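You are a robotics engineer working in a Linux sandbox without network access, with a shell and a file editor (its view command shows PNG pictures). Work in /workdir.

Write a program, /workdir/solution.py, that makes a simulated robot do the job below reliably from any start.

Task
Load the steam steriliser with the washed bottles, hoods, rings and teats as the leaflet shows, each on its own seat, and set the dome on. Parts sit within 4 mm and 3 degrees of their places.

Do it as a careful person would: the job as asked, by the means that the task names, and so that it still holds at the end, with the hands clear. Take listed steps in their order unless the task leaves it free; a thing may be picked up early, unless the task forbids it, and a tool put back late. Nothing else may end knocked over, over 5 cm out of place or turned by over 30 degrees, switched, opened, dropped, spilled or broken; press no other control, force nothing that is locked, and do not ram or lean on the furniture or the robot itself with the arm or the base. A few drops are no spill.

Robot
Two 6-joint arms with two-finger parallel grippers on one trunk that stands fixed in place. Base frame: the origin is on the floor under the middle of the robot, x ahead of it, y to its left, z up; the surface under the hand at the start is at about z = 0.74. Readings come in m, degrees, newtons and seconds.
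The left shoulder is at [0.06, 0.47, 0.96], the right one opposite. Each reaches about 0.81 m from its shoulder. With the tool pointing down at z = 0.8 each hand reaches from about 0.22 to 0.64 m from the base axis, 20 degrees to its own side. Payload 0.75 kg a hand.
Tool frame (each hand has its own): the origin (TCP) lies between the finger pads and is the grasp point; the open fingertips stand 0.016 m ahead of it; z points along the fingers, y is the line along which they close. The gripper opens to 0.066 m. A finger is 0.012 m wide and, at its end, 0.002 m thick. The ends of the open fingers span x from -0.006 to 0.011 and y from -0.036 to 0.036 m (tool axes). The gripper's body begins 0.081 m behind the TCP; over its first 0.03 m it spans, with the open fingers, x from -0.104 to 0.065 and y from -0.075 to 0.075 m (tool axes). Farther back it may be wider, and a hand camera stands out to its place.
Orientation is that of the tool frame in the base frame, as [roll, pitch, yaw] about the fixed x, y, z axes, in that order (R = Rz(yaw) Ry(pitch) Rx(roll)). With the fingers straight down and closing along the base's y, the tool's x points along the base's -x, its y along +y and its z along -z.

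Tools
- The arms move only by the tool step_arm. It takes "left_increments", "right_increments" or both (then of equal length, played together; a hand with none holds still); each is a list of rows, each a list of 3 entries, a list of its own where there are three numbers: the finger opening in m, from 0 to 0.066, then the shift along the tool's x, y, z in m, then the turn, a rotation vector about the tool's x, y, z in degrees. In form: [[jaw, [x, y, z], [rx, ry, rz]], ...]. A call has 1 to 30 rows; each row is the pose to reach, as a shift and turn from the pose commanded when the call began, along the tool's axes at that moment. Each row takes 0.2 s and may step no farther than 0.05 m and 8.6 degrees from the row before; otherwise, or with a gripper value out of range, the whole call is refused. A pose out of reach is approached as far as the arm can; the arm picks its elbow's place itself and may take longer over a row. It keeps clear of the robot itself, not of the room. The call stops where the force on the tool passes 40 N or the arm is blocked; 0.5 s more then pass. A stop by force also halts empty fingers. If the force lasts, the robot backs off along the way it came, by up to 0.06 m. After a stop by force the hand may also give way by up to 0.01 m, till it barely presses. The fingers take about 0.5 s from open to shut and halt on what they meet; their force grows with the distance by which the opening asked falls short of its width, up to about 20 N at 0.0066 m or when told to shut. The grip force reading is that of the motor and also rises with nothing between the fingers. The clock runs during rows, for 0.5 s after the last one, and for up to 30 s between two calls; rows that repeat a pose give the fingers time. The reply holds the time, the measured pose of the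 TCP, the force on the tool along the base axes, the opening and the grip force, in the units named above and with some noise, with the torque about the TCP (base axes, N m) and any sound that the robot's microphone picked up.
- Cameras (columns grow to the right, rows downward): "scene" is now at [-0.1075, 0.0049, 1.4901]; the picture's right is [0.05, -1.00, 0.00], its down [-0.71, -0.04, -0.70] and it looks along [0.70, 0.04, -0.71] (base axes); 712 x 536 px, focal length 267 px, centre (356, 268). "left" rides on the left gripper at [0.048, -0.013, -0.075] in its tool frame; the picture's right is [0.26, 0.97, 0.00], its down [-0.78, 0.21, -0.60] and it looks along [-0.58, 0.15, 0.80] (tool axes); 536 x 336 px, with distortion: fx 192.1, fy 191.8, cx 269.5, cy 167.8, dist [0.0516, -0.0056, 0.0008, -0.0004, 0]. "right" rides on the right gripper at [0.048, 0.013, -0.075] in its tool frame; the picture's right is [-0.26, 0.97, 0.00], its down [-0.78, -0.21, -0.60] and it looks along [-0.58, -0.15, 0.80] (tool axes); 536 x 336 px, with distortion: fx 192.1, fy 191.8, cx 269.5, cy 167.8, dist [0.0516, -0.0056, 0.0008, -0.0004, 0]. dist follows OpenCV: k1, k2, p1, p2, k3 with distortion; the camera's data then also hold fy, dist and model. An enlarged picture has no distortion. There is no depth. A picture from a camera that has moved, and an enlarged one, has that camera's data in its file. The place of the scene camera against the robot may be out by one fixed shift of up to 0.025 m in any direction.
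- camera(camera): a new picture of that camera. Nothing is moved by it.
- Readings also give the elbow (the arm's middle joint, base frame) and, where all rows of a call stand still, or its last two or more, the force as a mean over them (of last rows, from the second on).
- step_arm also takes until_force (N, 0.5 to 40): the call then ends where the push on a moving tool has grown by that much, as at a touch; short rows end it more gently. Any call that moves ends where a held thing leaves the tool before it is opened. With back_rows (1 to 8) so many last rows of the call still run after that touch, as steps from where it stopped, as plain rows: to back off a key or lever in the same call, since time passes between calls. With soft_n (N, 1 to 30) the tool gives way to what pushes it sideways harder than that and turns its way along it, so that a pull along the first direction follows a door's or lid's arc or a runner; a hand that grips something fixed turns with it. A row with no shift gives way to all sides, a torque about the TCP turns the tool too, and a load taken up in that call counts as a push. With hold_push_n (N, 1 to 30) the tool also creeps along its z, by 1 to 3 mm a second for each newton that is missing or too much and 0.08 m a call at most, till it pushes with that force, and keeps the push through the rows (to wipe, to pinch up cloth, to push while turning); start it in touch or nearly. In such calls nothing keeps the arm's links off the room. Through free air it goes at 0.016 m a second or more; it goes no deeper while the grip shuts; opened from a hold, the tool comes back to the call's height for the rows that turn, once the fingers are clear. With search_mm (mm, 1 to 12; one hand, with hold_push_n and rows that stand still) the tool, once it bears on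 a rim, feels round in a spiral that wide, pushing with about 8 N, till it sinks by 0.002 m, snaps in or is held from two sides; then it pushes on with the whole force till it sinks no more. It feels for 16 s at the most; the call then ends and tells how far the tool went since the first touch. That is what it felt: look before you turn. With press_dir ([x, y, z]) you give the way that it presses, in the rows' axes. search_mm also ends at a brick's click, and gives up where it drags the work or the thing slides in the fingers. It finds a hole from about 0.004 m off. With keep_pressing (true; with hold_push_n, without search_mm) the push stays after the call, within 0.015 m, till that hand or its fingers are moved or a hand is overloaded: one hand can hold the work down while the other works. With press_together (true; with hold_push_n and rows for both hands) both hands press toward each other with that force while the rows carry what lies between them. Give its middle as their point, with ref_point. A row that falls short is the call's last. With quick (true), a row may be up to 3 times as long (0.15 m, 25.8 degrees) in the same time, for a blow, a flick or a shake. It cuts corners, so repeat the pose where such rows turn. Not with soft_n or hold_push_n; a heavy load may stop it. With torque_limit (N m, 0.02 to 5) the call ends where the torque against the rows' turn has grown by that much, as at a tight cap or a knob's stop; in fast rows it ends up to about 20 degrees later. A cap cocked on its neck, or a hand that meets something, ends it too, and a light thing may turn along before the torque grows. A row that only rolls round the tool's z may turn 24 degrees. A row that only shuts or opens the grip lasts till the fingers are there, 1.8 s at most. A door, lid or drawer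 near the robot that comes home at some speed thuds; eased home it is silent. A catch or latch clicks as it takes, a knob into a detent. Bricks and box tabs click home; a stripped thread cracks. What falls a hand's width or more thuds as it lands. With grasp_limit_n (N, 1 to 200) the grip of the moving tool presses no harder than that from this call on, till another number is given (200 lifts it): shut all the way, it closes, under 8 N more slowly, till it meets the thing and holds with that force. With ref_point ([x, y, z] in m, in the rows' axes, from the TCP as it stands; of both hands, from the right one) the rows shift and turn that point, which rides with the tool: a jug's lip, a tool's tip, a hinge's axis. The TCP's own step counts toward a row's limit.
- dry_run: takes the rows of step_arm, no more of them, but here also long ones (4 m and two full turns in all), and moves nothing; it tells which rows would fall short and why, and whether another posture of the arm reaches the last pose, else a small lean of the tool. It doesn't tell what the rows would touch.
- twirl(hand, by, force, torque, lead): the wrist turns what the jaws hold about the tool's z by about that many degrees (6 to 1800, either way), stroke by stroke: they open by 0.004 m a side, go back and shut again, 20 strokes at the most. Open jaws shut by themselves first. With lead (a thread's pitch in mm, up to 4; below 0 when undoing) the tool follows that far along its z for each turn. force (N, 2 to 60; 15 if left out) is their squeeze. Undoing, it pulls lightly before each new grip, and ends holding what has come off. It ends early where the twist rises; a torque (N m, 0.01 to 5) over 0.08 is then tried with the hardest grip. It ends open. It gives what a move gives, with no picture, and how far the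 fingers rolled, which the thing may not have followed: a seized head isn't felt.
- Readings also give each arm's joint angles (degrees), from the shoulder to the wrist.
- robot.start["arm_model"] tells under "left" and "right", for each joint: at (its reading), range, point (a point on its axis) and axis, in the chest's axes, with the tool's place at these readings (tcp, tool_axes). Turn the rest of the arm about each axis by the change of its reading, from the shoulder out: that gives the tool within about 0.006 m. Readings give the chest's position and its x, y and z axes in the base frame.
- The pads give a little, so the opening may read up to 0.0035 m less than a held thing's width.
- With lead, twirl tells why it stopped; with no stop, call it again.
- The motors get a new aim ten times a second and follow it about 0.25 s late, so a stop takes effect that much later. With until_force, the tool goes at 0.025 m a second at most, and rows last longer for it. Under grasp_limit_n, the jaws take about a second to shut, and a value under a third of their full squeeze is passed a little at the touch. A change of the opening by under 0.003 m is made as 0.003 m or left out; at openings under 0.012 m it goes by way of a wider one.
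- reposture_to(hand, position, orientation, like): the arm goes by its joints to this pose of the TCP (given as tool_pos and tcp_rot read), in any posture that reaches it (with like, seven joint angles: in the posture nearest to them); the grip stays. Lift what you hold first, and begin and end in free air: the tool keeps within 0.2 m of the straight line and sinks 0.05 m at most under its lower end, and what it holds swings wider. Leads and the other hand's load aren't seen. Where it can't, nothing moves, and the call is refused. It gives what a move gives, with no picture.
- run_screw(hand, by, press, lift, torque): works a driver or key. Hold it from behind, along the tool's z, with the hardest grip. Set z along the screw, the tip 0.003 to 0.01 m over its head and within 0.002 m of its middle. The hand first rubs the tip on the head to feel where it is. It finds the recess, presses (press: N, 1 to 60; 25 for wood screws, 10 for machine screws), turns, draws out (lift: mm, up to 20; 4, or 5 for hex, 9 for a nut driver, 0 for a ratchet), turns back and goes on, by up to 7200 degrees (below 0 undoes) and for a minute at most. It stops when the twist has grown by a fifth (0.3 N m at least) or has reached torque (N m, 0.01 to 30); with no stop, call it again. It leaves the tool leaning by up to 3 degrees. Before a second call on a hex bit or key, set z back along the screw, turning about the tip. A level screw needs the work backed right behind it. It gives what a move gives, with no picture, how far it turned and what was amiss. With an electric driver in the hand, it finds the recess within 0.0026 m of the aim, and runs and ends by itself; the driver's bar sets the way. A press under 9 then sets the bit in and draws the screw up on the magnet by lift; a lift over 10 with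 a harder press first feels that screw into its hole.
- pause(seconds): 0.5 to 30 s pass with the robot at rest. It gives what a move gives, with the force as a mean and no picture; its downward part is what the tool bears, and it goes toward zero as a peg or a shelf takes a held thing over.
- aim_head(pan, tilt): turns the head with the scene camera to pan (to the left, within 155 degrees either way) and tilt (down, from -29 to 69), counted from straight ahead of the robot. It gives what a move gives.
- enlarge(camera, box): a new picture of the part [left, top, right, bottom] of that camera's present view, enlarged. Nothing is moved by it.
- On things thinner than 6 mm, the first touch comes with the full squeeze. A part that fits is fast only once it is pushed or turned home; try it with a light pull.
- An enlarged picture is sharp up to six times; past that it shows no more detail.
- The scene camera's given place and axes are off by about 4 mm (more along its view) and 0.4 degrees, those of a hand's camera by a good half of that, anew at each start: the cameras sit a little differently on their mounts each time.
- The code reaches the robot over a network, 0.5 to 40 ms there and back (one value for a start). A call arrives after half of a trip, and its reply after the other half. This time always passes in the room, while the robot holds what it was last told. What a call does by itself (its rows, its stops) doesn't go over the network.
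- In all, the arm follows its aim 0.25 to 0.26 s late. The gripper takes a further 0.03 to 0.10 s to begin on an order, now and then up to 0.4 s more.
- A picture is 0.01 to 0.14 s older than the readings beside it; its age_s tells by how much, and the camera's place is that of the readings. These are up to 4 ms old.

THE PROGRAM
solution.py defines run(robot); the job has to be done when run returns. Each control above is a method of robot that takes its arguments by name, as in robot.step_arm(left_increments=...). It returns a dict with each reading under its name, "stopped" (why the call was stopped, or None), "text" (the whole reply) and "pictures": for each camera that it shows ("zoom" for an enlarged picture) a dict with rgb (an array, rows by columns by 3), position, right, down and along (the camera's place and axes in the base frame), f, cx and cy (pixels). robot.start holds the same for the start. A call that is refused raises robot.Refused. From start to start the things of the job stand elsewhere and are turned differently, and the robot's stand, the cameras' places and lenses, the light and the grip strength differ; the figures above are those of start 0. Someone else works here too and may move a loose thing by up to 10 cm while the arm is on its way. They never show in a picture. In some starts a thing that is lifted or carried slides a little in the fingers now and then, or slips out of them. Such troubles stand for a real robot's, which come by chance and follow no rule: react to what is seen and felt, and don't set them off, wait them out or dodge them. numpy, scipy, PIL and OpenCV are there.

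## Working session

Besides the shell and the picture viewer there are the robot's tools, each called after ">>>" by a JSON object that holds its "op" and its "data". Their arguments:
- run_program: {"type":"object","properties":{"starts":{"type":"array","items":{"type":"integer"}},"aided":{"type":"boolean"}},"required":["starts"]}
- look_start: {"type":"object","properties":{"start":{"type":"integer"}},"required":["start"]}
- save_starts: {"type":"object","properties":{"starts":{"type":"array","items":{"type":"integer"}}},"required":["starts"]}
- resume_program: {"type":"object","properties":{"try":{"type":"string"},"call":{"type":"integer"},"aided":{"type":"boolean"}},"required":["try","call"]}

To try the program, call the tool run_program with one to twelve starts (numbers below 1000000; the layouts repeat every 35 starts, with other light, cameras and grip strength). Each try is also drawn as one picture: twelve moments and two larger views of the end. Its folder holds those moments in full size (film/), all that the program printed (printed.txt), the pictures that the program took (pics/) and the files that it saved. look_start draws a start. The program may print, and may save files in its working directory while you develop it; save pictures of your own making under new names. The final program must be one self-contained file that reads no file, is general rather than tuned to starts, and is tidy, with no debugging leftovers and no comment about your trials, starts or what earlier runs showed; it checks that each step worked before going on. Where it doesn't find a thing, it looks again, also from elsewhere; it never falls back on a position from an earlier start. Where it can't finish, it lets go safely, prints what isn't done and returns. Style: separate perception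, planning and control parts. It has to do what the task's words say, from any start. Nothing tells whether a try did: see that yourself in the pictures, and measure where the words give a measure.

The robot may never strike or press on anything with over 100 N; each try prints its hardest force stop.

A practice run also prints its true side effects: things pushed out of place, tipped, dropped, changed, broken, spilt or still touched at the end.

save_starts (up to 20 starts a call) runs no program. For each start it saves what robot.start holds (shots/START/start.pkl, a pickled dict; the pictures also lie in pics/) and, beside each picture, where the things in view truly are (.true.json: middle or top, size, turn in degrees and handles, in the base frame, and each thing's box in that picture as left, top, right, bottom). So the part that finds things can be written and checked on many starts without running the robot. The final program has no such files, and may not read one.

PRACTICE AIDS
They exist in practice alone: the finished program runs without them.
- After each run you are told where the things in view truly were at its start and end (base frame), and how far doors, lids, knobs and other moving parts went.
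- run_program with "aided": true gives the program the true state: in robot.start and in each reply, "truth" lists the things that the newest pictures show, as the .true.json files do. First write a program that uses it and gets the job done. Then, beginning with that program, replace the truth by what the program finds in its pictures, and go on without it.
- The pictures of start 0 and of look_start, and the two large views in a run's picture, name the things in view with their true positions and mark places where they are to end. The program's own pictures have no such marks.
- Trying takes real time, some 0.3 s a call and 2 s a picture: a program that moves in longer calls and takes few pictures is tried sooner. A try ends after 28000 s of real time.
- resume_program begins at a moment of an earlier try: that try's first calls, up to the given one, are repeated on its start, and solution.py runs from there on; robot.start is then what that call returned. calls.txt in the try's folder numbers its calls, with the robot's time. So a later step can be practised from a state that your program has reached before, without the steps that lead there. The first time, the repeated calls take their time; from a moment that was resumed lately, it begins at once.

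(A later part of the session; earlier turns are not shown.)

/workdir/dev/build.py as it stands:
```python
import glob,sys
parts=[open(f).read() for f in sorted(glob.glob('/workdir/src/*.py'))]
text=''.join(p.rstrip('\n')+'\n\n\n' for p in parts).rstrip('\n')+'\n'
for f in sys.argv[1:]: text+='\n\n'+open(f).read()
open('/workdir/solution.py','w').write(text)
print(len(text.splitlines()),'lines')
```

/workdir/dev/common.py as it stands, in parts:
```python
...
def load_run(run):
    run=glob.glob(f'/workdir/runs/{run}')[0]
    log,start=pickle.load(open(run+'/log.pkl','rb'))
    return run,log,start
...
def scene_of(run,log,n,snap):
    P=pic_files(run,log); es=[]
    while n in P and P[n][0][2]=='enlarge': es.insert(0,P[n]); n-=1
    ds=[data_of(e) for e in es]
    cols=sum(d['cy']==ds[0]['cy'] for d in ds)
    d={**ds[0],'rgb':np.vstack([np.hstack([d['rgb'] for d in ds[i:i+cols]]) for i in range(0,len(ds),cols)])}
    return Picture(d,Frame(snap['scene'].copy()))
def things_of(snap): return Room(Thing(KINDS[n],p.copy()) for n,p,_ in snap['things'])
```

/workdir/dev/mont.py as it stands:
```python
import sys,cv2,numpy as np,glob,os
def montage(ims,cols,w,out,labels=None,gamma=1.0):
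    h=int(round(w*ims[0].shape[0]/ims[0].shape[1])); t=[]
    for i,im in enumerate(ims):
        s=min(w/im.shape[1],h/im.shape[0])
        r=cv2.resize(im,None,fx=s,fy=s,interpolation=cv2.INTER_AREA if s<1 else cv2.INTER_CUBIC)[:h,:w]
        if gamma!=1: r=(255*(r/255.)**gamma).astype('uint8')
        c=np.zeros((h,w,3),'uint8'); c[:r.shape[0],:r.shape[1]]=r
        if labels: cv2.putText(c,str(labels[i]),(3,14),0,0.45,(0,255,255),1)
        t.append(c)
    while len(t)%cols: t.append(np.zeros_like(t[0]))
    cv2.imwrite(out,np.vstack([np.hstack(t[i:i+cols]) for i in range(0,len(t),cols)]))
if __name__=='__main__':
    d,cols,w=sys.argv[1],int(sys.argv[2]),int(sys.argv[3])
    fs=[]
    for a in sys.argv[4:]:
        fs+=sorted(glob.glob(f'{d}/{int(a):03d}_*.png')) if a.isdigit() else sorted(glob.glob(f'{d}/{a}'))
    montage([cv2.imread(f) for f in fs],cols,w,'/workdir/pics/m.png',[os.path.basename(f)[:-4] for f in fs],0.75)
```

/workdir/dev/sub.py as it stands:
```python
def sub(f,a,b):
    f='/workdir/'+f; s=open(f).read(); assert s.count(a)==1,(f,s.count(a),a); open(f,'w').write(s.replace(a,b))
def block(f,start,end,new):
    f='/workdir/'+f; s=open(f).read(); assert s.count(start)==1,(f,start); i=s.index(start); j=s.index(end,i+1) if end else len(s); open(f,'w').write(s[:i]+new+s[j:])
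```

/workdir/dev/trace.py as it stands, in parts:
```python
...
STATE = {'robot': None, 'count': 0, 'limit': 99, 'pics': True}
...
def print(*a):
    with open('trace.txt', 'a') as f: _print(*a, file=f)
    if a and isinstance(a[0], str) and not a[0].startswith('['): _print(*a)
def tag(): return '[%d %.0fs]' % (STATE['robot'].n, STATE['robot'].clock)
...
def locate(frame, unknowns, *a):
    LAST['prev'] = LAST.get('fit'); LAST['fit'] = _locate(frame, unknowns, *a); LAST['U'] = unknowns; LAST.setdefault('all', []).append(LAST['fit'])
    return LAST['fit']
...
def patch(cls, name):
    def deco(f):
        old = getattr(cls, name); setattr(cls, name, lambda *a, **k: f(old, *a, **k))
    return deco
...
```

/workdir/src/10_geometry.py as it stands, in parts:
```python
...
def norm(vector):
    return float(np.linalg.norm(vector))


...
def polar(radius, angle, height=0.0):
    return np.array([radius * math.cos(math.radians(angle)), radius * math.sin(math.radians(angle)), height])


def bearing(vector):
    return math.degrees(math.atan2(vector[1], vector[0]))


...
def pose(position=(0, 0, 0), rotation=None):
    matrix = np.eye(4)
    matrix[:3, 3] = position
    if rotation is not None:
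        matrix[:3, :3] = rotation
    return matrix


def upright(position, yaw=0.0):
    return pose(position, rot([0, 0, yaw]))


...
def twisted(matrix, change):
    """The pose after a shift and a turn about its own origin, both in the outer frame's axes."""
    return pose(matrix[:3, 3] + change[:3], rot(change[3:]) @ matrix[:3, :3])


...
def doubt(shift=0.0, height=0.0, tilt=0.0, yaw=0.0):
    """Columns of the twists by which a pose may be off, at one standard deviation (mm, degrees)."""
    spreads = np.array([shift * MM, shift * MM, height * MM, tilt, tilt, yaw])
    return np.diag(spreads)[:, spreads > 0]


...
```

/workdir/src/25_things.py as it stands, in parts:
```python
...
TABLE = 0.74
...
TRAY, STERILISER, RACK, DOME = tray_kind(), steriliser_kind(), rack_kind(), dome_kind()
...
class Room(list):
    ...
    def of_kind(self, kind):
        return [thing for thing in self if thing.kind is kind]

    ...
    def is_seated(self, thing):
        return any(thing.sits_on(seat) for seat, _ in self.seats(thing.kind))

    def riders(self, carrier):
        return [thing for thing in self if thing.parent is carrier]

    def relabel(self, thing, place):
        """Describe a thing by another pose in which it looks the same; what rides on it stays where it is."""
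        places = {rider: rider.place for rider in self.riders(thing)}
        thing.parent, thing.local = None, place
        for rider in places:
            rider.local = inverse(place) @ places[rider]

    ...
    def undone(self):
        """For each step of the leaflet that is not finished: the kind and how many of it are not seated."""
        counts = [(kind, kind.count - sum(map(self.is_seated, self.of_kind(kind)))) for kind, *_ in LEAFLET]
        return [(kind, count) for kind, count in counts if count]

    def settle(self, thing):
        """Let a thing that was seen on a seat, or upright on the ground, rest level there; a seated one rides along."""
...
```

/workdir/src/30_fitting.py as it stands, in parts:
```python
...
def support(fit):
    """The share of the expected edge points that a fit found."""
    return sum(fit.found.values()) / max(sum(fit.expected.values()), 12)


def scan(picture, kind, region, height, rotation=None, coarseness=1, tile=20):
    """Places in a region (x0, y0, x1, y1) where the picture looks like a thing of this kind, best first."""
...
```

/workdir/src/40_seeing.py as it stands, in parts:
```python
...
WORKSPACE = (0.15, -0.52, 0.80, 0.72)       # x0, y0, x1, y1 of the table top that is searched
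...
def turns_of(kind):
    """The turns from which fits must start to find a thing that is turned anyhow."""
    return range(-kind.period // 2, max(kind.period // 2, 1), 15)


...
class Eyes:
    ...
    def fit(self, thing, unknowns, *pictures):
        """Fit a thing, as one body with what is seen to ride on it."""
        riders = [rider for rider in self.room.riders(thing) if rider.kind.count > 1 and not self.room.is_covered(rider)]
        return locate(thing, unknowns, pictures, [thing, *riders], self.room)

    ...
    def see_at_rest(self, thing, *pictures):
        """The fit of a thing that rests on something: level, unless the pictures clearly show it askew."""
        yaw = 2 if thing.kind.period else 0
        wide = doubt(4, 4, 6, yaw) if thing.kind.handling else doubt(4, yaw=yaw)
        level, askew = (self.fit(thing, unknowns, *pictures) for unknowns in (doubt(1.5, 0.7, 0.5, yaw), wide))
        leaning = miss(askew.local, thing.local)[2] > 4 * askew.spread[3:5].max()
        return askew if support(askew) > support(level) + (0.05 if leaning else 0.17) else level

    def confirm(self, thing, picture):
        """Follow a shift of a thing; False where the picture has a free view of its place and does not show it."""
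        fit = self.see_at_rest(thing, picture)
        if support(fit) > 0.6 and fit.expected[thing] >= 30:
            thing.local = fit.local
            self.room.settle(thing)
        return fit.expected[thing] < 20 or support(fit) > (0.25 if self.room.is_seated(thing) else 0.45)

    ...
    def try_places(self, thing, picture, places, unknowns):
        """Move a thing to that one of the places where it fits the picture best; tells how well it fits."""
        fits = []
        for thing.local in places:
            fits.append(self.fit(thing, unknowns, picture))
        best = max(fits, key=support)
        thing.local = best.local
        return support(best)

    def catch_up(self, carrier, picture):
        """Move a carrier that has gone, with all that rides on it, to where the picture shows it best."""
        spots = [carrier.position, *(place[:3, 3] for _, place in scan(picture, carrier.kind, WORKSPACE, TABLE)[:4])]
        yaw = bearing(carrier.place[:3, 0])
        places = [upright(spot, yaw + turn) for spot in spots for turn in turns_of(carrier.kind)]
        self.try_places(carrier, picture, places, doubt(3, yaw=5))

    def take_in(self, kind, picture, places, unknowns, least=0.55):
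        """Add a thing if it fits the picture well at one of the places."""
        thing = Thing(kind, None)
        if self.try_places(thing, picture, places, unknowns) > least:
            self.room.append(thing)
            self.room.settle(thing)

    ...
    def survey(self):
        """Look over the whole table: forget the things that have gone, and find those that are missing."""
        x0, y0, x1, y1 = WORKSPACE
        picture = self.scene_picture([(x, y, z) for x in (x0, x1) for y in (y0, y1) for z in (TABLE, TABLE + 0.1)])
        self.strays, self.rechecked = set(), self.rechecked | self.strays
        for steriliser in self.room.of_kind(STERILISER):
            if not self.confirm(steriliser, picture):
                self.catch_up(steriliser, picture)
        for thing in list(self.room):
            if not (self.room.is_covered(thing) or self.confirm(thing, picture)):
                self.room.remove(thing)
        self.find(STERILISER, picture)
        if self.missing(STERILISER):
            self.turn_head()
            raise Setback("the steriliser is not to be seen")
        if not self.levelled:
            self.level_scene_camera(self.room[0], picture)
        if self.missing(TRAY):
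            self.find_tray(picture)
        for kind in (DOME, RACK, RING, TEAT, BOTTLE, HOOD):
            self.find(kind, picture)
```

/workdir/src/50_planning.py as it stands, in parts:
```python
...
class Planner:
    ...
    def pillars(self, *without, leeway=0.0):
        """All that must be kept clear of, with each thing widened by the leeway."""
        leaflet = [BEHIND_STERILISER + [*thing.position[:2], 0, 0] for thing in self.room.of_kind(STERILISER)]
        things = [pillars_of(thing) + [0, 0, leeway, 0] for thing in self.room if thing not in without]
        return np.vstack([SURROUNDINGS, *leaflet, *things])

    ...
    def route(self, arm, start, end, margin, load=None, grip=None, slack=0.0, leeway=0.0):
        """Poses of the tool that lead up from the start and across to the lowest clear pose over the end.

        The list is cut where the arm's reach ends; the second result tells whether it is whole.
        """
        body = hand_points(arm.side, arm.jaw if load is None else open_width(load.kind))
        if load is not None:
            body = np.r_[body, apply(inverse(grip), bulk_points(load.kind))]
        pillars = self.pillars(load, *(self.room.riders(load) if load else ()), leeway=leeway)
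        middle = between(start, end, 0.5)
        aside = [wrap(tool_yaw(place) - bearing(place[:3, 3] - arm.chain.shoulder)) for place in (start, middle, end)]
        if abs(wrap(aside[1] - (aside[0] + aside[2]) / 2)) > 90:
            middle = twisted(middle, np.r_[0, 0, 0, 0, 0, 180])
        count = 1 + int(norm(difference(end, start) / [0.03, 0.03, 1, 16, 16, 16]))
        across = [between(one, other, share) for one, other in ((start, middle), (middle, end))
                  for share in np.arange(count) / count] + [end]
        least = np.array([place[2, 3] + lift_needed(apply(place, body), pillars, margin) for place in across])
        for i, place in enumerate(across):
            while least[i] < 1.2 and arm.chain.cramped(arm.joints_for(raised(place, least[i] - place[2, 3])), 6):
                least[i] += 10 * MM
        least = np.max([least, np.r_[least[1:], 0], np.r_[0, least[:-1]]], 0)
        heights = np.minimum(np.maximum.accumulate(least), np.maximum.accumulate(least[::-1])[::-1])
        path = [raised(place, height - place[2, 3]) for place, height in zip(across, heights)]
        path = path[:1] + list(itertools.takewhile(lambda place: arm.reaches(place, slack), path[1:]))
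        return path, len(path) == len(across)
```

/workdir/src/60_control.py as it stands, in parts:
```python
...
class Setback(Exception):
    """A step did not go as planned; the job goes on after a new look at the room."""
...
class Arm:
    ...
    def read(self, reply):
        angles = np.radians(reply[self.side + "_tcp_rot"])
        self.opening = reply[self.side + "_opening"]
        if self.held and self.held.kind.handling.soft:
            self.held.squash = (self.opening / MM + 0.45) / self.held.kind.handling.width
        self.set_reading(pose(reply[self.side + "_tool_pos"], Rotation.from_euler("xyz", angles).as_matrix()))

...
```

```bash
cd /workdir && cat > dev/m1.py <<'E'
# displace the believed steriliser (with its load) and see whether the survey gets it back
exec(open('/workdir/dev/common.py').read())
class R:
    @staticmethod
    def aim_head(**k): raise Setback('head')
class OffEyes(Eyes):
    def scene_picture(self, points):
        p=self.pic; p.camera=self.scene_camera; return p
rng=np.random.default_rng(int(os.environ.get('SEED',1)))
for r in sys.argv[1:]:
    run,log,start=load_run(r); R.start=start
    for st in [e for e in log if e[0]=='state' and e[2]=='survey'][:-1]:
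        room=things_of(st[3]); old=things_of(st[3])
        for t in room: room.settle(t)
        E=OffEyes(R,[],room); E.pic=scene_of(run,log,st[1],st[3]); E.scene_camera.local=st[3]['scene'].copy(); E.levelled=True
        S=room.of_kind(STERILISER)[0]; d=rng.choice([.008,.015,.03,.06,.1]); turn=rng.choice([0,0,10,-25])
        S.local=twisted(S.local,np.r_[polar(d,rng.uniform(0,360)),0,0,turn]); t0=time.time()
        carrier=[t for t in room.of_kind(RACK) if room.is_seated(t)] or [S]
        f=E.see_at_rest(carrier[0],E.pic)
        try: E.survey()
        except Setback as s: print(s)
        S=room.of_kind(STERILISER)
        print(r,st[1],'moved %.0f %d'%(d*1000,turn),carrier[0].kind.name[:4],'sup %.2f'%support(f),'->',len(room),[c for _,c in room.undone()]==[c for _,c in old.undone()],'t %.1f'%(time.time()-t0),'max diff %.1f mm'%(1000*max(min(norm(t.position-u.position) for u in old.of_kind(t.kind)) for t in room)),flush=True)
E
(python3 dev/m1.py 028_start52 028_start70 028_start73 > /tmp/a.txt 2>&1 &  SEED=2 python3 dev/m1.py 028_start54 028_start75 028_start50 > /tmp/b.txt 2>&1; wait); cat /tmp/a.txt /tmp/b.txt
```

```text
028_start52 8 moved 30 10 ster sup 0.11 -> 20 True t 3.7 max diff 0.2 mm
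028_start52 119 moved 8 0 ster sup 0.87 -> 20 True t 1.1 max diff 0.1 mm
028_start52 248 moved 15 0 ster sup 0.81 -> 20 True t 1.5 max diff 0.1 mm
028_start52 296 moved 15 -25 rack sup 0.07 -> 15 False t 3.7 max diff 31.3 mm
028_start52 399 moved 60 10 rack sup 0.05 -> 20 False t 4.1 max diff 6.3 mm
028_start52 518 moved 100 -25 rack sup 0.05 -> 20 False t 4.5 max diff 6.3 mm
028_start52 540 moved 100 0 rack sup 0.05 -> 20 True t 4.3 max diff 0.2 mm
028_start70 10 moved 8 0 ster sup 0.90 -> 20 True t 1.1 max diff 0.4 mm
028_start70 127 moved 100 0 ster sup 0.04 -> 20 True t 4.5 max diff 0.1 mm
028_start70 241 moved 100 0 ster sup 0.19 -> 20 True t 6.1 max diff 0.1 mm
028_start70 282 moved 8 -25 rack sup 0.10 -> 15 False t 3.3 max diff 31.5 mm
028_start70 394 moved 30 0 rack sup 0.20 -> 20 True t 3.5 max diff 0.2 mm
028_start70 516 moved 60 -25 rack sup 0.06 -> 20 False t 4.4 max diff 6.3 mm
028_start73 10 moved 15 10 ster sup 0.16 -> 20 True t 4.0 max diff 0.3 mm
028_start73 119 moved 60 0 ster sup 0.04 -> 20 True t 4.3 max diff 0.1 mm
028_start73 232 moved 30 10 ster sup 0.07 -> 20 True t 5.8 max diff 0.1 mm
028_start73 276 moved 30 10 rack sup 0.07 -> 20 False t 3.8 max diff 6.4 mm
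028_start73 376 moved 15 10 rack sup 0.83 -> 20 False t 1.4 max diff 12.6 mm
028_start73 476 moved 30 0 rack sup 0.09 -> 20 True t 4.6 max diff 0.2 mm
028_start54 14 moved 100 0 ster sup 0.05 -> 20 True t 4.1 max diff 0.2 mm
028_start54 60 moved 30 -25 ster sup 0.15 -> 20 True t 3.6 max diff 0.1 mm
028_start54 145 moved 15 10 ster sup 0.13 -> 20 True t 4.5 max diff 0.0 mm
028_start54 259 moved 100 0 ster sup 0.04 -> 20 True t 5.9 max diff 0.3 mm
028_start54 308 moved 30 0 rack sup 0.07 -> 20 True t 3.5 max diff 0.1 mm
028_start54 416 moved 15 10 rack sup 0.82 -> 20 False t 1.3 max diff 12.6 mm
028_start54 541 moved 60 0 rack sup 0.04 -> 20 True t 4.3 max diff 0.2 mm
028_start75 14 moved 100 0 ster sup 0.06 -> 20 True t 4.4 max diff 0.7 mm
028_start75 124 moved 100 -25 ster sup 0.04 -> 20 True t 5.0 max diff 0.1 mm
028_start75 245 moved 15 0 ster sup 0.79 -> 20 True t 1.6 max diff 0.4 mm
028_start75 289 moved 15 0 rack sup 0.82 -> 20 True t 1.0 max diff 0.0 mm
028_start75 405 moved 60 -25 rack sup 0.05 -> 20 False t 4.8 max diff 6.3 mm
028_start75 526 moved 100 0 rack sup 0.05 -> 20 True t 4.7 max diff 0.2 mm
028_start50 8 moved 15 0 ster sup 0.86 -> 20 True t 0.9 max diff 0.3 mm
028_start50 122 moved 60 0 ster sup 0.06 -> 20 True t 3.8 max diff 0.1 mm
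028_start50 241 moved 100 0 ster sup 0.08 -> 20 True t 5.5 max diff 0.1 mm
028_start50 281 moved 30 10 rack sup 0.09 -> 20 False t 3.0 max diff 6.3 mm
028_start50 384 moved 30 10 rack sup 0.15 -> 20 False t 3.4 max diff 6.3 mm
028_start50 501 moved 30 10 rack sup 0.06 -> 20 False t 3.8 max diff 6.3 mm
```

```bash
cd /workdir && python3 - <<'E'
exec(open('/workdir/dev/sub.py').read())
sub('src/25_things.py','''    def relabel(self, thing, place):
''','''    def stack(self, carrier):
        """The carrier and all that moves along with it."""
        return [carrier, *(thing for rider in self.riders(carrier) for thing in self.stack(rider))]

    def relabel(self, thing, place):
''')
sub('src/40_seeing.py','''            fits.append(self.fit(thing, unknowns, picture))
        best''','''            fits.append(locate(thing, unknowns, [picture], self.room.stack(thing), self.room))
        best''')
sub('src/50_planning.py','''self.pillars(load, *(self.room.riders(load) if load else ()), leeway=leeway)''','''self.pillars(*(self.room.stack(load) if load else ()), leeway=leeway)''')
E
(python3 dev/m1.py 028_start52 028_start70 028_start73 > /tmp/a.txt 2>&1 &  SEED=2 python3 dev/m1.py 028_start54 028_start75 028_start50 > /tmp/b.txt 2>&1; wait); cat /tmp/a.txt /tmp/b.txt | grep rack; cat /tmp/a.txt /tmp/b.txt | grep -c "ster.*True"; cat /tmp/a.txt /tmp/b.txt | grep  "ster.*False"
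```

```text
028_start52 296 moved 15 -25 rack sup 0.07 -> 15 False t 3.3 max diff 31.3 mm
028_start52 399 moved 60 10 rack sup 0.05 -> 20 True t 6.7 max diff 0.1 mm
028_start52 518 moved 100 -25 rack sup 0.05 -> 20 True t 8.8 max diff 0.1 mm
028_start52 540 moved 100 0 rack sup 0.05 -> 20 True t 8.8 max diff 0.2 mm
028_start70 282 moved 8 -25 rack sup 0.10 -> 15 False t 3.3 max diff 31.5 mm
028_start70 394 moved 30 0 rack sup 0.20 -> 20 True t 7.0 max diff 0.2 mm
028_start70 516 moved 60 -25 rack sup 0.06 -> 20 True t 9.0 max diff 0.1 mm
028_start73 276 moved 30 10 rack sup 0.07 -> 20 True t 5.5 max diff 0.1 mm
028_start73 376 moved 15 10 rack sup 0.83 -> 20 False t 1.3 max diff 12.6 mm
028_start73 476 moved 30 0 rack sup 0.09 -> 20 True t 9.4 max diff 0.2 mm
028_start54 308 moved 30 0 rack sup 0.07 -> 20 True t 5.3 max diff 0.1 mm
028_start54 416 moved 15 10 rack sup 0.82 -> 20 False t 1.4 max diff 12.6 mm
028_start54 541 moved 60 0 rack sup 0.04 -> 20 True t 9.3 max diff 0.2 mm
028_start75 289 moved 15 0 rack sup 0.82 -> 20 True t 1.0 max diff 0.0 mm
028_start75 405 moved 60 -25 rack sup 0.05 -> 20 True t 7.5 max diff 0.1 mm
028_start75 526 moved 100 0 rack sup 0.05 -> 20 True t 9.6 max diff 0.2 mm
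028_start50 281 moved 30 10 rack sup 0.09 -> 20 True t 4.9 max diff 0.1 mm
028_start50 384 moved 30 10 rack sup 0.15 -> 20 True t 6.7 max diff 0.1 mm
028_start50 501 moved 30 10 rack sup 0.06 -> 20 True t 8.6 max diff 0.1 mm
19
```

```bash
cd /workdir && python3 - <<'E'
exec(open('/workdir/dev/sub.py').read())
s=open('src/40_seeing.py').read()
a=s.index('    def catch_up('); b=s.index('    def take_in(')
s=s[:a]+'''    def catch_up(self, carrier, picture):
        """If a carrier has gone, move it, with all that rides on it, to where the picture shows it best."""
        home = carrier.local
        if self.try_places(carrier, picture, [home], doubt(1.5, yaw=2)) < 0.65:
            spots = [home, *(place for _, place in scan(picture, carrier.kind, WORKSPACE, TABLE)[:4])]
            places = [upright(spot[:3, 3], bearing(home[:3, 0]) + turn) for spot in spots for turn in turns_of(carrier.kind)]
            self.try_places(carrier, picture, [home, *places], doubt(3, yaw=5))

'''+s[b:]
open('src/40_seeing.py','w').write(s)
sub('src/40_seeing.py','''            if not self.confirm(steriliser, picture):
                self.catch_up(steriliser, picture)
''','''            self.catch_up(steriliser, picture)
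''')
E
sed -i "s/\]\[:-1\]:/][:99]:/" dev/m1.py
(python3 dev/m1.py 028_start52 028_start70 028_start73 > /tmp/a.txt 2>&1 &  SEED=2 python3 dev/m1.py 028_start54 028_start75 028_start50 > /tmp/b.txt 2>&1; wait); cat /tmp/a.txt /tmp/b.txt | grep -c True;  cat /tmp/a.txt /tmp/b.txt | grep -v "True.*diff 0\.[0-9]"; cat /tmp/a.txt /tmp/b.txt | grep -E "moved (8|15) " | cut -c1-100; awk '{ if (length($0)>128) print FILENAME": "FNR }' src/*.py
```

```text
44
028_start52 119 moved 8 0 ster sup 0.87 -> 20 True t 1.0 max diff 0.1 mm
028_start52 248 moved 15 0 ster sup 0.81 -> 20 True t 5.6 max diff 0.1 mm
028_start52 296 moved 15 -25 rack sup 0.07 -> 20 True t 5.3 max diff 0.1 mm
028_start52 594 moved 8 0 rack sup 0.53 -> 20 True t 0.7 max diff 0.0 mm
028_start70 241 moved 8 -25 ster sup 0.10 -> 20 True t 5.7 max diff 0.1 mm
028_start70 516 moved 15 10 rack sup 0.16 -> 20 True t 9.3 max diff 0.1 mm
028_start73 232 moved 15 10 ster sup 0.13 -> 20 True t 5.8 max diff 0.1 mm
028_start73 546 moved 15 10 rack sup 0.20 -> 20 True t 6.8 max diff 0.0 mm
028_start54 145 moved 15 10 ster sup 0.13 -> 20 True t 4.2 max diff 0.0 mm
028_start54 416 moved 15 10 rack sup 0.82 -> 20 True t 7.4 max diff 0.1 mm
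028_start75 124 moved 15 0 ster sup 0.87 -> 20 True t 4.8 max diff 0.1 mm
028_start75 245 moved 15 0 ster sup 0.79 -> 20 True t 6.2 max diff 0.4 mm
028_start75 526 moved 15 0 rack sup 0.76 -> 20 True t 10.3 max diff 0.2 mm
028_start50 609 moved 8 -25 rack sup 0.35 -> 20 True t 9.3 max diff 0.0 mm
```

```bash
cd /workdir && cat > dev/fake.py <<'E'
# ---- development: make the believed steriliser wrong during a carry, to exercise the recovery
FAKES = {'hood': 2, 'bottle': 4, 'rack': 0, 'ring': 2, 'teat': 4, 'dome': 0}
DICE = []
@patch(Job, 'kept_up')
def _(old, self, move, carrier):
    move = old(self, move, carrier); name = move.thing.kind.name
    if not DICE: DICE.append(np.random.default_rng(int(STATE['robot'].start['left_tool_pos'][0] * 1e5) % 1000))
    FAKES[name] -= 1
    if FAKES[name] == -1:
        shift = pose(polar(DICE[0].uniform(0.03, 0.1), DICE[0].uniform(0, 360)))
        S = self.room.of_kind(STERILISER)[0]; S.local = shift @ S.local
        print(tag(), 'NOTE FAKE', name, shift[:2, 3]); move = move._replace(goal=shift @ move.goal)
    return move
E
python3 dev/build.py dev/hooks.py dev/trace.py dev/fake.py && python3 -c "import solution"
```

```text
1879 lines
```

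>>> {"op": "run_program", "data": {"starts": [76,77,78,79]}}

```text
start 76: the program ran to its end; ended at 1153 s after 869 calls; force stops 0; side effects: none; picture: runs/029_start76/film.png
truly, at the start (base frame, m): steam steriliser middle [0.476, 0.1, 0.832], turned -90.0 degrees; purple washed hood middle [0.511, 0.516, 0.767], turned -90.0 degrees; purple washed ring middle [0.437, 0.516, 0.754], turned -90.0 degrees; purple washed bottle middle [0.593, 0.442, 0.79], turned 90.0 degrees; amber teat middle [0.369, 0.516, 0.765], turned -90.0 degrees; purple washed hood middle [0.511, 0.442, 0.767], turned -90.0 degrees; purple washed ring middle [0.437, 0.442, 0.754], turned -90.0 degrees; amber teat middle [0.369, 0.442, 0.765], turned -90.0 degrees; purple washed bottle middle [0.593, 0.516, 0.79], turned 90.0 degrees; purple washed bottle middle [0.593, 0.368, 0.79], turned 90.0 degrees; purple washed hood middle [0.511, 0.368, 0.767], turned -90.0 degrees; purple washed ring middle [0.437, 0.368, 0.754], turned -90.0 degrees; upper rack middle [0.386, -0.124, 0.762], turned -90.0 degrees; amber teat middle [0.369, 0.368, 0.765], turned -90.0 degrees; purple washed bottle middle [0.593, 0.294, 0.79], turned 90.0 degrees; purple washed hood middle [0.511, 0.294, 0.767], turned -90.0 degrees
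truly, at the end (base frame, m): steam steriliser middle [0.476, 0.1, 0.832], turned -90.0 degrees; purple washed ring middle [0.414, 0.099, 0.912], turned -159.0 degrees; amber teat middle [0.43, 0.145, 0.925], turned -69.0 degrees; purple washed hood middle [0.476, 0.028, 0.823], turned -50.0 degrees; purple washed ring middle [0.475, 0.163, 0.912], turned -89.0 degrees; amber teat middle [0.521, 0.148, 0.925], turned -89.0 degrees; purple washed bottle middle [0.425, 0.049, 0.846], turned 122.0 degrees; purple washed ring middle [0.477, 0.037, 0.912], turned 26.0 degrees; upper rack middle [0.476, 0.101, 0.921], turned -89.0 degrees; amber teat middle [0.523, 0.054, 0.925], turned -89.0 degrees; purple washed bottle middle [0.425, 0.151, 0.846], turned 90.0 degrees; purple washed hood middle [0.405, 0.101, 0.823], turned -40.0 degrees; steriliser dome middle [0.477, 0.101, 0.893], turned -81.0 degrees; purple washed ring middle [0.54, 0.1, 0.912], turned -86.0 degrees; amber teat middle [0.431, 0.054, 0.925], turned -100.0 degrees
Setback: the steriliser is not where it was.
Setback: the steriliser is not where it was.
Setback: the steriliser is not where it was.
Setback: the rack is not where it was.
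Setback: the rack is not where it was.
Setback: the steriliser is not where it was.
The steriliser is loaded and its dome is on.
END [869 1153s] real 1425

start 77: the program ran to its end; ended at 309 s after 279 calls; force stops 0; side effects: none; picture: runs/029_start77/film.png
truly, at the start (base frame, m): steam steriliser middle [0.376, 0.1, 0.832], turned -90.0 degrees; purple washed hood middle [0.411, 0.516, 0.767], turned -90.0 degrees; purple washed ring middle [0.337, 0.516, 0.754], turned -90.0 degrees; purple washed bottle middle [0.493, 0.442, 0.79], turned 90.0 degrees; amber teat middle [0.269, 0.516, 0.765], turned -90.0 degrees; purple washed hood middle [0.411, 0.442, 0.767], turned -90.0 degrees; purple washed ring middle [0.337, 0.442, 0.754], turned -90.0 degrees; amber teat middle [0.269, 0.442, 0.765], turned -90.0 degrees; purple washed bottle middle [0.493, 0.516, 0.79], turned 90.0 degrees; purple washed bottle middle [0.493, 0.368, 0.79], turned 90.0 degrees; purple washed hood middle [0.411, 0.368, 0.767], turned -90.0 degrees; purple washed ring middle [0.337, 0.368, 0.754], turned -90.0 degrees; upper rack middle [0.287, -0.138, 0.762], turned -85.0 degrees; amber teat middle [0.269, 0.368, 0.765], turned -90.0 degrees; purple washed bottle middle [0.493, 0.294, 0.79], turned 90.0 degrees; purple washed hood middle [0.411, 0.294, 0.767], turned -90.0 degrees
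truly, at the end (base frame, m): steam steriliser middle [0.381, 0.097, 0.832], turned -94.0 degrees; purple washed hood middle [0.376, 0.026, 0.823], turned 16.0 degrees; purple washed ring middle [0.337, 0.516, 0.754], turned -90.0 degrees; purple washed bottle middle [0.493, 0.442, 0.79], turned 90.0 degrees; amber teat middle [0.269, 0.516, 0.765], turned -90.0 degrees; purple washed hood middle [0.452, 0.171, 0.831], turned 157.0 degrees; purple washed ring middle [0.337, 0.442, 0.754], turned -90.0 degrees; amber teat middle [0.269, 0.442, 0.765], turned -90.0 degrees; purple washed bottle middle [0.493, 0.516, 0.79], turned 90.0 degrees; purple washed bottle middle [0.493, 0.368, 0.79], turned 90.0 degrees; purple washed hood middle [0.453, 0.091, 0.823], turned 166.0 degrees; purple washed ring middle [0.337, 0.368, 0.754], turned -90.0 degrees; upper rack middle [0.287, -0.138, 0.762], turned -85.0 degrees; amber teat middle [0.269, 0.368, 0.765], turned -90.0 degrees; purple washed bottle middle [0.493, 0.294, 0.79], turned 90.0 degrees; purple washed hood middle [0.387, 0.167, 0.823], turned -133.0 degrees
Setback: the steriliser is not where it was.
Setback: the left arm was stopped: stopped in row 11 (left hand): the held thing left the tool; the commanded pose is now the measured one.
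Setback: there is no way to bring a hood to its seat.
Setback: a hood is not to be found.
Setback: there is no way to bring a hood to its seat.
Setback: there is no way to bring a hood to its seat.
Setback: there is no way to bring a hood to its seat.
Setback: there is no way to bring a hood to its seat.
Setback: there is no way to bring a hood to its seat.
Setback: there is no way to bring a hood to its seat.
Setback: there is no way to bring a hood to its seat.
Not done: 1 x hood, 4 x bottle, 1 x rack, 4 x ring, 4 x teat, 1 x dome
NOTE 64 stopped in row 11 (left hand): the held thing left the tool; the commanded pose is now the measured one []
END [279 292s] real 415

start 78: the program ran to its end; ended at 1172 s after 913 calls; force stops 0; side effects: none; picture: runs/029_start78/film.png
truly, at the start (base frame, m): steam steriliser middle [0.426, 0.15, 0.832], turned -90.0 degrees; purple washed hood middle [0.461, 0.556, 0.767], turned -91.0 degrees; purple washed ring middle [0.382, 0.576, 0.754], turned -126.0 degrees; purple washed bottle middle [0.542, 0.481, 0.79], turned 89.0 degrees; amber teat middle [0.319, 0.557, 0.765], turned -91.0 degrees; purple washed hood middle [0.46, 0.482, 0.767], turned -91.0 degrees; purple washed ring middle [0.386, 0.483, 0.754], turned -91.0 degrees; amber teat middle [0.318, 0.483, 0.765], turned -91.0 degrees; purple washed bottle middle [0.543, 0.555, 0.79], turned 89.0 degrees; purple washed bottle middle [0.541, 0.407, 0.79], turned 89.0 degrees; purple washed hood middle [0.459, 0.408, 0.767], turned -91.0 degrees; purple washed ring middle [0.385, 0.409, 0.754], turned -91.0 degrees; upper rack middle [0.346, -0.085, 0.762], turned -90.0 degrees; amber teat middle [0.317, 0.409, 0.765], turned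 -91.0 degrees; purple washed bottle middle [0.541, 0.333, 0.79], turned 89.0 degrees; purple washed hood middle [0.459, 0.334, 0.767], turned -91.0 degrees
truly, at the end (base frame, m): steam steriliser middle [0.426, 0.15, 0.832], turned -90.0 degrees; purple washed ring middle [0.362, 0.154, 0.912], turned 12.0 degrees; purple washed bottle middle [0.374, 0.101, 0.846], turned 50.0 degrees; amber teat middle [0.381, 0.197, 0.925], turned -89.0 degrees; purple washed hood middle [0.426, 0.079, 0.823], turned 20.0 degrees; purple washed ring middle [0.487, 0.147, 0.912], turned -102.0 degrees; amber teat middle [0.47, 0.103, 0.925], turned -52.0 degrees; purple washed bottle middle [0.374, 0.201, 0.846], turned 60.0 degrees; purple washed ring middle [0.424, 0.087, 0.912], turned -91.0 degrees; upper rack middle [0.426, 0.15, 0.921], turned -92.0 degrees; amber teat middle [0.473, 0.194, 0.925], turned -122.0 degrees; purple washed hood middle [0.355, 0.151, 0.823], turned -40.0 degrees; steriliser dome middle [0.426, 0.149, 0.893], turned -67.0 degrees; purple washed ring middle [0.429, 0.214, 0.912], turned -92.0 degrees; amber teat middle [0.377, 0.107, 0.925], turned -112.0 degrees; drying tray middle [0.43, 0.445, 0.757], turned -91.0 degrees
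Setback: the steriliser is not where it was.
Setback: the steriliser is not where it was.
Setback: a loose thing is not seen where it was, and may be in the way.
Setback: the steriliser is not where it was.
Setback: the rack is not where it was.
Setback: the rack is not where it was.
Setback: the steriliser is not where it was.
The steriliser is loaded and its dome is on.
END [913 1172s] real 1427

start 79: the program ran to its end; ended at 554 s after 424 calls; force stops 0; side effects: none; picture: runs/029_start79/film.png
truly, at the start (base frame, m): steam steriliser middle [0.476, 0.1, 0.832], turned -90.0 degrees; purple washed hood middle [0.515, 0.517, 0.767], turned -87.0 degrees; purple washed ring middle [0.441, 0.513, 0.754], turned -87.0 degrees; purple washed bottle middle [0.6, 0.447, 0.79], turned 93.0 degrees; amber teat middle [0.373, 0.509, 0.765], turned -87.0 degrees; purple washed hood middle [0.519, 0.443, 0.767], turned -87.0 degrees; purple washed ring middle [0.445, 0.439, 0.754], turned -87.0 degrees; amber teat middle [0.377, 0.435, 0.765], turned -87.0 degrees; purple washed bottle middle [0.597, 0.521, 0.79], turned 93.0 degrees; purple washed bottle middle [0.604, 0.373, 0.79], turned 93.0 degrees; purple washed hood middle [0.522, 0.369, 0.767], turned -87.0 degrees; purple washed ring middle [0.449, 0.365, 0.754], turned -87.0 degrees; upper rack middle [0.385, -0.124, 0.762], turned -88.0 degrees; amber teat middle [0.381, 0.362, 0.765], turned -87.0 degrees; purple washed bottle middle [0.608, 0.299, 0.79], turned 93.0 degrees; purple washed hood middle [0.526, 0.295, 0.767], turned -87.0 degrees
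truly, at the end (base frame, m): steam steriliser middle [0.475, 0.102, 0.832], turned -91.0 degrees; purple washed hood middle [0.554, 0.108, 0.828], turned -94.0 degrees; purple washed ring middle [0.441, 0.513, 0.754], turned -87.0 degrees; purple washed bottle middle [0.526, 0.15, 0.846], turned 58.0 degrees; amber teat middle [0.373, 0.509, 0.765], turned -87.0 degrees; purple washed hood middle [0.475, 0.031, 0.823], turned -46.0 degrees; purple washed ring middle [0.444, 0.439, 0.754], turned -87.0 degrees; amber teat middle [0.376, 0.435, 0.765], turned -87.0 degrees; purple washed bottle middle [0.544, 0.041, 0.849], turned 53.0 degrees; purple washed bottle middle [0.406, 0.063, 0.849], turned -156.0 degrees; purple washed hood middle [0.476, 0.173, 0.823], turned -137.0 degrees; purple washed ring middle [0.448, 0.365, 0.754], turned -87.0 degrees; upper rack middle [0.387, -0.204, 0.765], turned 107.0 degrees; amber teat middle [0.38, 0.361, 0.765], turned -87.0 degrees; purple washed bottle middle [0.425, 0.153, 0.846], turned 82.0 degrees; purple washed hood middle [0.394, 0.115, 0.828], turned -35.0 degrees
Setback: the steriliser is not where it was.
Setback: the steriliser is not where it was.
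Setback: the steriliser is not where it was.
Setback: there is no way to bring a hood to its seat.
Setback: there is no way to bring a hood to its seat.
Setback: there is no way to bring a hood to its seat.
Setback: there is no way to bring a hood to its seat.
Setback: there is no way to bring a hood to its seat.
Setback: there is no way to bring a hood to its seat.
Setback: there is no way to bring a hood to its seat.
Not done: 2 x hood, 1 x bottle, 1 x rack, 4 x ring, 4 x teat, 1 x dome
END [424 518s] real 759
```

```bash
cd /workdir && awk '/FAKE/{n++} n==1{print; if(++k>26) exit}' runs/029_start77/trace.txt | cut -c1-250; echo; awk '/FAKE rack/{f=1} f{print; if(++k>26) exit}' runs/029_start79/trace.txt | cut -c1-250; grep -h "PICK rack" -A22 runs/029_start79/trace.txt | cut -c1-150
```

```text
[61 88s] NOTE FAKE hood [-0.0235 -0.0595]
[62 95s]   travel l False sigma 3.1 left (-7.6 -14.3 -65.5 -0.5 1.5 -5.2)
[63 95s]   carrier ste 0.06/0.09 1.7 GONE (0.0 0.0 0.0 0.0 0.0 0.0)
[63 95s] SETBACK the steriliser is not where it was
Setback: the steriliser is not where it was.
[64 99s] SETBACK the left arm was stopped: stopped in row 11 (left hand): the held thing left the tool; the commanded pose is now the measured one
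[65 100s]   jaw 0.061 {} -> 0.061 0.0
Setback: the left arm was stopped: stopped in row 11 (left hand): the held thing left the tool; the commanded pose is now the measured one.
[66 106s]   travel l True sigma 2.9 left (4.5 1.7 14.3 1.9 -1.3 0.3)
[78 106s] SURVEY 19 ste 0.82/0.82 0.0|tra 0.85/0.82 0.6|dom 0.93/0.93 0.1|rac 0.75/0.75 0.1|rin 0.94/0.94 0.0|rin 0.95/0.95 0.0|rin 0.92/0.94 0.0|rin 0.92/0.92 0.0|tea 0.65/0.66 0.0|tea 0.73/0.73 0.0|tea 0.67/0.66 0.0|tea 0.66/0.68 0.1|bot 0.89/0.90 
[79 116s]   travel l True sigma 1.5 left (1.9 -0.3 -9.4 -0.5 0.5 -0.0)
[80 116s]   orient l True sup 0.81 n 1285 chi 0.6 (-0.4 0.1 -0.4 -0.1 0.0 -0.0) sd (0.1 0.2 0.2 0.0 0.1 0.0)
[81 121s]   travel l True sigma 2.9 left (1.4 0.3 5.3 0.8 -0.7 1.0)
[81 121s] PICK hood left tilt 10 yaws -40 -164 (0.414 0.374 0.744) -> (0.456 0.097 0.800)
[82 126s]   travel l True sigma 1.3 left (-3.9 2.0 -52.7 -0.3 0.5 -0.0)
[83 126s]   orient l True sup 0.82 n 487 chi 0.3 (-0.1 0.0 -0.2 -0.0 -0.0 -0.0) sd (0.2 0.2 0.1 0.1 0.1 0.0)
[84 128s]   travel l True sigma 1.0 left (-4.1 6.1 -31.0 0.2 0.7 1.0)
[85 128s]   orient l True sup 0.82 n 443 chi 0.4 (0.0 -0.0 -0.1 0.0 0.0 0.0) sd (0.2 0.2 0.1 0.1 0.1 0.0)
[85 128s]   refit hood   True sup 0.73 n 32 chi 0.1 (0.1 0.2 0.0 0.0 0.0 0.0) sd (0.4 0.3 0.8)
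[86 130s]   travel l True sigma 1.1 left (0.1 -1.3 -41.3 0.6 -0.2 -0.7)
[87 130s]   orient l True sup 0.80 n 278 chi 0.7 (-0.2 -0.3 0.1 0.1 -0.0 0.0) sd (0.1 0.2 0.1 0.1 0.1 0.1)
[88 131s]   bring 1 calls, z 79.8 left (-0.2 0.5 -0.6 0.3 -0.0 -0.6) F [-5.1, 0.3, 0.4] jaw 61.0
[92 136s]   bring 4 calls, z 38.4 left (-1.9 -0.2 -0.5 0.2 0.6 0.2) F [4.4, -1.0, -3.0] jaw 61.0
[93 136s]   orient l True sup 0.84 n 190 chi 0.7 (-0.2 -0.3 -0.1 -0.0 0.1 -0.0) sd (0.1 0.2 0.1 0.1 0.1 0.1)
[93 136s]   refit hood   True sup 0.71 n 27 chi 0.2 (0.0 -0.2 0.1 0.0 0.0 0.0) sd (0.2 0.2 0.6)
[94 137s]   bring 1 calls, z 38.5 left (-0.5 -0.1 -0.9 0.3 0.3 -0.1) F [4.3, -0.9, -3.9] jaw 61.0
[95 139s]   jaw 0 {'grasp_limit_n': 10} -> 0.0481 9.1

[356 487s] NOTE FAKE rack [0.0478 0.0469]
[357 492s]   travel l True sigma 1.1 left (9.0 17.1 -42.8 1.4 -0.6 0.7)
[358 492s]   carrier ste 0.07/0.07 1.5 GONE (0.0 0.0 0.0 0.0 0.0 0.0)
[358 492s] SETBACK the steriliser is not where it was
Setback: the steriliser is not where it was.
[359 498s]   travel l True sigma 1.1 left (-23.6 -6.7 -32.4 1.6 1.6 -1.5)
[363 503s]   bring 4 calls, z 32.1 left (1.3 2.6 -1.2 0.6 -0.2 0.2) F [-5.7, 8.6, 11.4] jaw 23.0
[365 508s]   bring 2 calls, z 1.0 left (-5.8 11.7 -29.2 3.0 1.1 -0.3) F [-5.5, 12.9, 32.8] jaw 23.0
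[366 509s]   jaw 0.0358 {} -> 0.0359 0.1
[368 518s]   travel l True sigma 1.8 left (1.8 -3.0 22.7 2.0 -5.1 -0.3)
[376 518s] SURVEY 19 ste 0.58/0.58 0.3|tra 0.89/0.79 0.0|dom 0.91/0.91 0.1|rac 0.02/0.04 0.3|GONE|rin 0.98/0.98 0.0|rin 0.93/0.95 0.0|rin 0.92/0.92 0.0|rin 0.95/0.95 0.0|tea 0.77/0.77 0.0|tea 0.73/0.77 0.0|tea 0.80/0.82 0.0|tea 0.72/0.73 0.0|bot* 0.0
[376 518s] SETBACK there is no way to bring a hood to its seat
Setback: there is no way to bring a hood to its seat.
[384 518s] SURVEY 18 ste 0.63/0.63 0.2|tra 0.89/0.81 0.0|dom 0.92/0.92 0.0|rin 0.96/0.96 0.0|rin 0.93/0.94 0.0|rin 0.96/0.96 0.0|rin 0.94/0.95 0.0|tea 0.77/0.78 0.0|tea 0.76/0.77 0.0|tea 0.79/0.78 0.0|tea 0.72/0.71 0.0|bot* 0.04/0.24 2.7 ASKEW (2.7 2
[384 518s] SETBACK there is no way to bring a hood to its seat
Setback: there is no way to bring a hood to its seat.
[392 518s] SURVEY 18 ste 0.66/0.66 0.2|tra 0.88/0.84 0.0|dom 0.92/0.92 0.0|rin 0.96/0.96 0.0|rin 0.95/0.94 0.0|rin 0.93/0.93 0.0|rin 0.95/0.95 0.0|tea 0.78/0.76 0.0|tea 0.76/0.77 0.0|tea 0.79/0.81 0.0|tea 0.73/0.71 0.0|bot* 0.84/0.81 0.1|bot* 0.84/0.
[392 518s] SETBACK there is no way to bring a hood to its seat
Setback: there is no way to bring a hood to its seat.
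[400 518s] SURVEY 18 ste 0.67/0.67 0.1|tra 0.90/0.83 0.0|dom 0.92/0.92 0.0|rin 0.98/0.97 0.0|rin 0.94/0.95 0.0|rin 0.94/0.94 0.0|rin 0.95/0.95 0.0|tea 0.77/0.79 0.0|tea 0.73/0.77 0.0|tea 0.79/0.80 0.0|tea 0.73/0.73 0.0|bot* 0.81/0.81 0.1|bot* 0.87/0.
[400 518s] SETBACK there is no way to bring a hood to its seat
Setback: there is no way to bring a hood to its seat.
[408 518s] SURVEY 18 ste 0.66/0.66 0.1|tra 0.88/0.81 0.1|dom 0.91/0.91 0.0|rin 0.97/0.95 0.0|rin 0.94/0.95 0.0|rin 0.95/0.95 0.0|rin 0.96/0.95 0.0|tea 0.77/0.77 0.0|tea 0.74/0.76 0.0|tea 0.80/0.80 0.0|tea 0.72/0.71 0.0|bot* 0.82/0.80 0.1|bot* 0.85/0.
[408 518s] SETBACK there is no way to bring a hood to its seat
Setback: there is no way to bring a hood to its seat.
[416 518s] SURVEY 18 ste 0.66/0.66 0.1|tra 0.89/0.85 0.0|dom 0.91/0.91 0.0|rin 0.96/0.96 0.0|rin 0.92/0.93 0.0|rin 0.94/0.94 0.0|rin 0.95/0.95 0.0|tea 0.77/0.78 0.0|tea 0.78/0.79 0.0|tea 0.79/0.80 0.0|tea 0.73/0.74 0.0|bot* 0.84/0.84 0.1|bot* 0.84/0.
[416 518s] SETBACK there is no way to bring a hood to its seat
[338 462s] PICK rack left tilt 30 yaws -88 -90 (0.380 -0.115 0.740) -> (0.470 0.110 0.898)
[340 472s]   travel l True sigma 1.4 left (-1.7 0.2 -99.6 -0.5 0.9 -0.1)
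[341 472s]   orient l True sup 0.87 n 113 chi 0.4 (0.4 -0.2 -0.3 0.0 -0.0 0.0) sd (0.8 0.9 0.9 0.2 0.2 0.2)
[342 474s]   travel l True sigma 1.1 left (-1.3 -0.5 -50.7 -0.2 -0.0 -0.2)
[343 474s]   orient l True sup 0.86 n 89 chi 0.6 (0.3 -0.3 -0.1 0.0 -0.1 0.0) sd (0.8 0.4 0.8 0.2 0.2 0.2)
[343 474s]   refit rack   True sup 0.75 n 397 chi 0.9 (0.1 -0.1 -0.7 0.0 0.0 0.1) sd (0.1 0.1 0.2 0.1)
[344 476s]   travel l True sigma 1.2 left (-3.6 -1.6 -32.2 -0.1 0.4 -0.3)
[345 476s]   orient l True sup 0.92 n 70 chi 0.4 (0.0 -0.3 0.2 -0.0 -0.0 -0.0) sd (0.9 0.7 0.7 0.2 0.1 0.2)
[348 479s]   bring 3 calls, z 75.9 left (-0.3 0.4 -1.4 0.2 -0.2 -0.0) F [-0.4, 1.6, 1.6] jaw 35.5
[351 483s]   bring 3 calls, z 43.5 left (0.8 -0.6 1.1 -0.2 -0.2 0.0) F [-6.2, 9.3, 2.2] jaw 35.5
[352 483s]   orient l False sup 0.83 n 20 chi 0.4 (0.1 0.0 0.2 -0.0 -0.0 0.0) sd (1.0 0.7 0.6 0.2 0.2 0.2)
[352 483s]   refit rack   True sup 0.78 n 244 chi 0.3 (0.2 -0.1 0.2 0.0 0.0 -0.2) sd (0.1 0.1 0.1 0.1)
[353 485s]   jaw 0 {'grasp_limit_n': 200} -> 0.023 32.8
[355 487s]   orient l True sup 0.92 n 69 chi 1.2 (0.1 0.3 -0.1 0.0 -0.1 0.1) sd (0.9 0.7 0.6 0.2 0.1 0.2)
[355 487s]   inhand rack True  sup 0.78 chi 0.6 (-0.4 0.1 -0.0 -0.1 0.0 -0.1) sup 0.78 chi 0.1 (-0.4 0.1 -0.0 -0.1 0.0 -0.1) n 281 sq 1.000
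[356 487s]   carrier ste 0.85/0.86 0.1 (-0.1 0.0 0.0 0.0 0.0 0.0)
[356 487s] NOTE FAKE rack [0.0478 0.0469]
[357 492s]   travel l True sigma 1.1 left (9.0 17.1 -42.8 1.4 -0.6 0.7)
[358 492s]   carrier ste 0.07/0.07 1.5 GONE (0.0 0.0 0.0 0.0 0.0 0.0)
[358 492s] SETBACK the steriliser is not where it was
Setback: the steriliser is not where it was.
[359 498s]   travel l True sigma 1.1 left (-23.6 -6.7 -32.4 1.6 1.6 -1.5)
[363 503s]   bring 4 calls, z 32.1 left (1.3 2.6 -1.2 0.6 -0.2 0.2) F [-5.7, 8.6, 11.4] jaw 23.0
```

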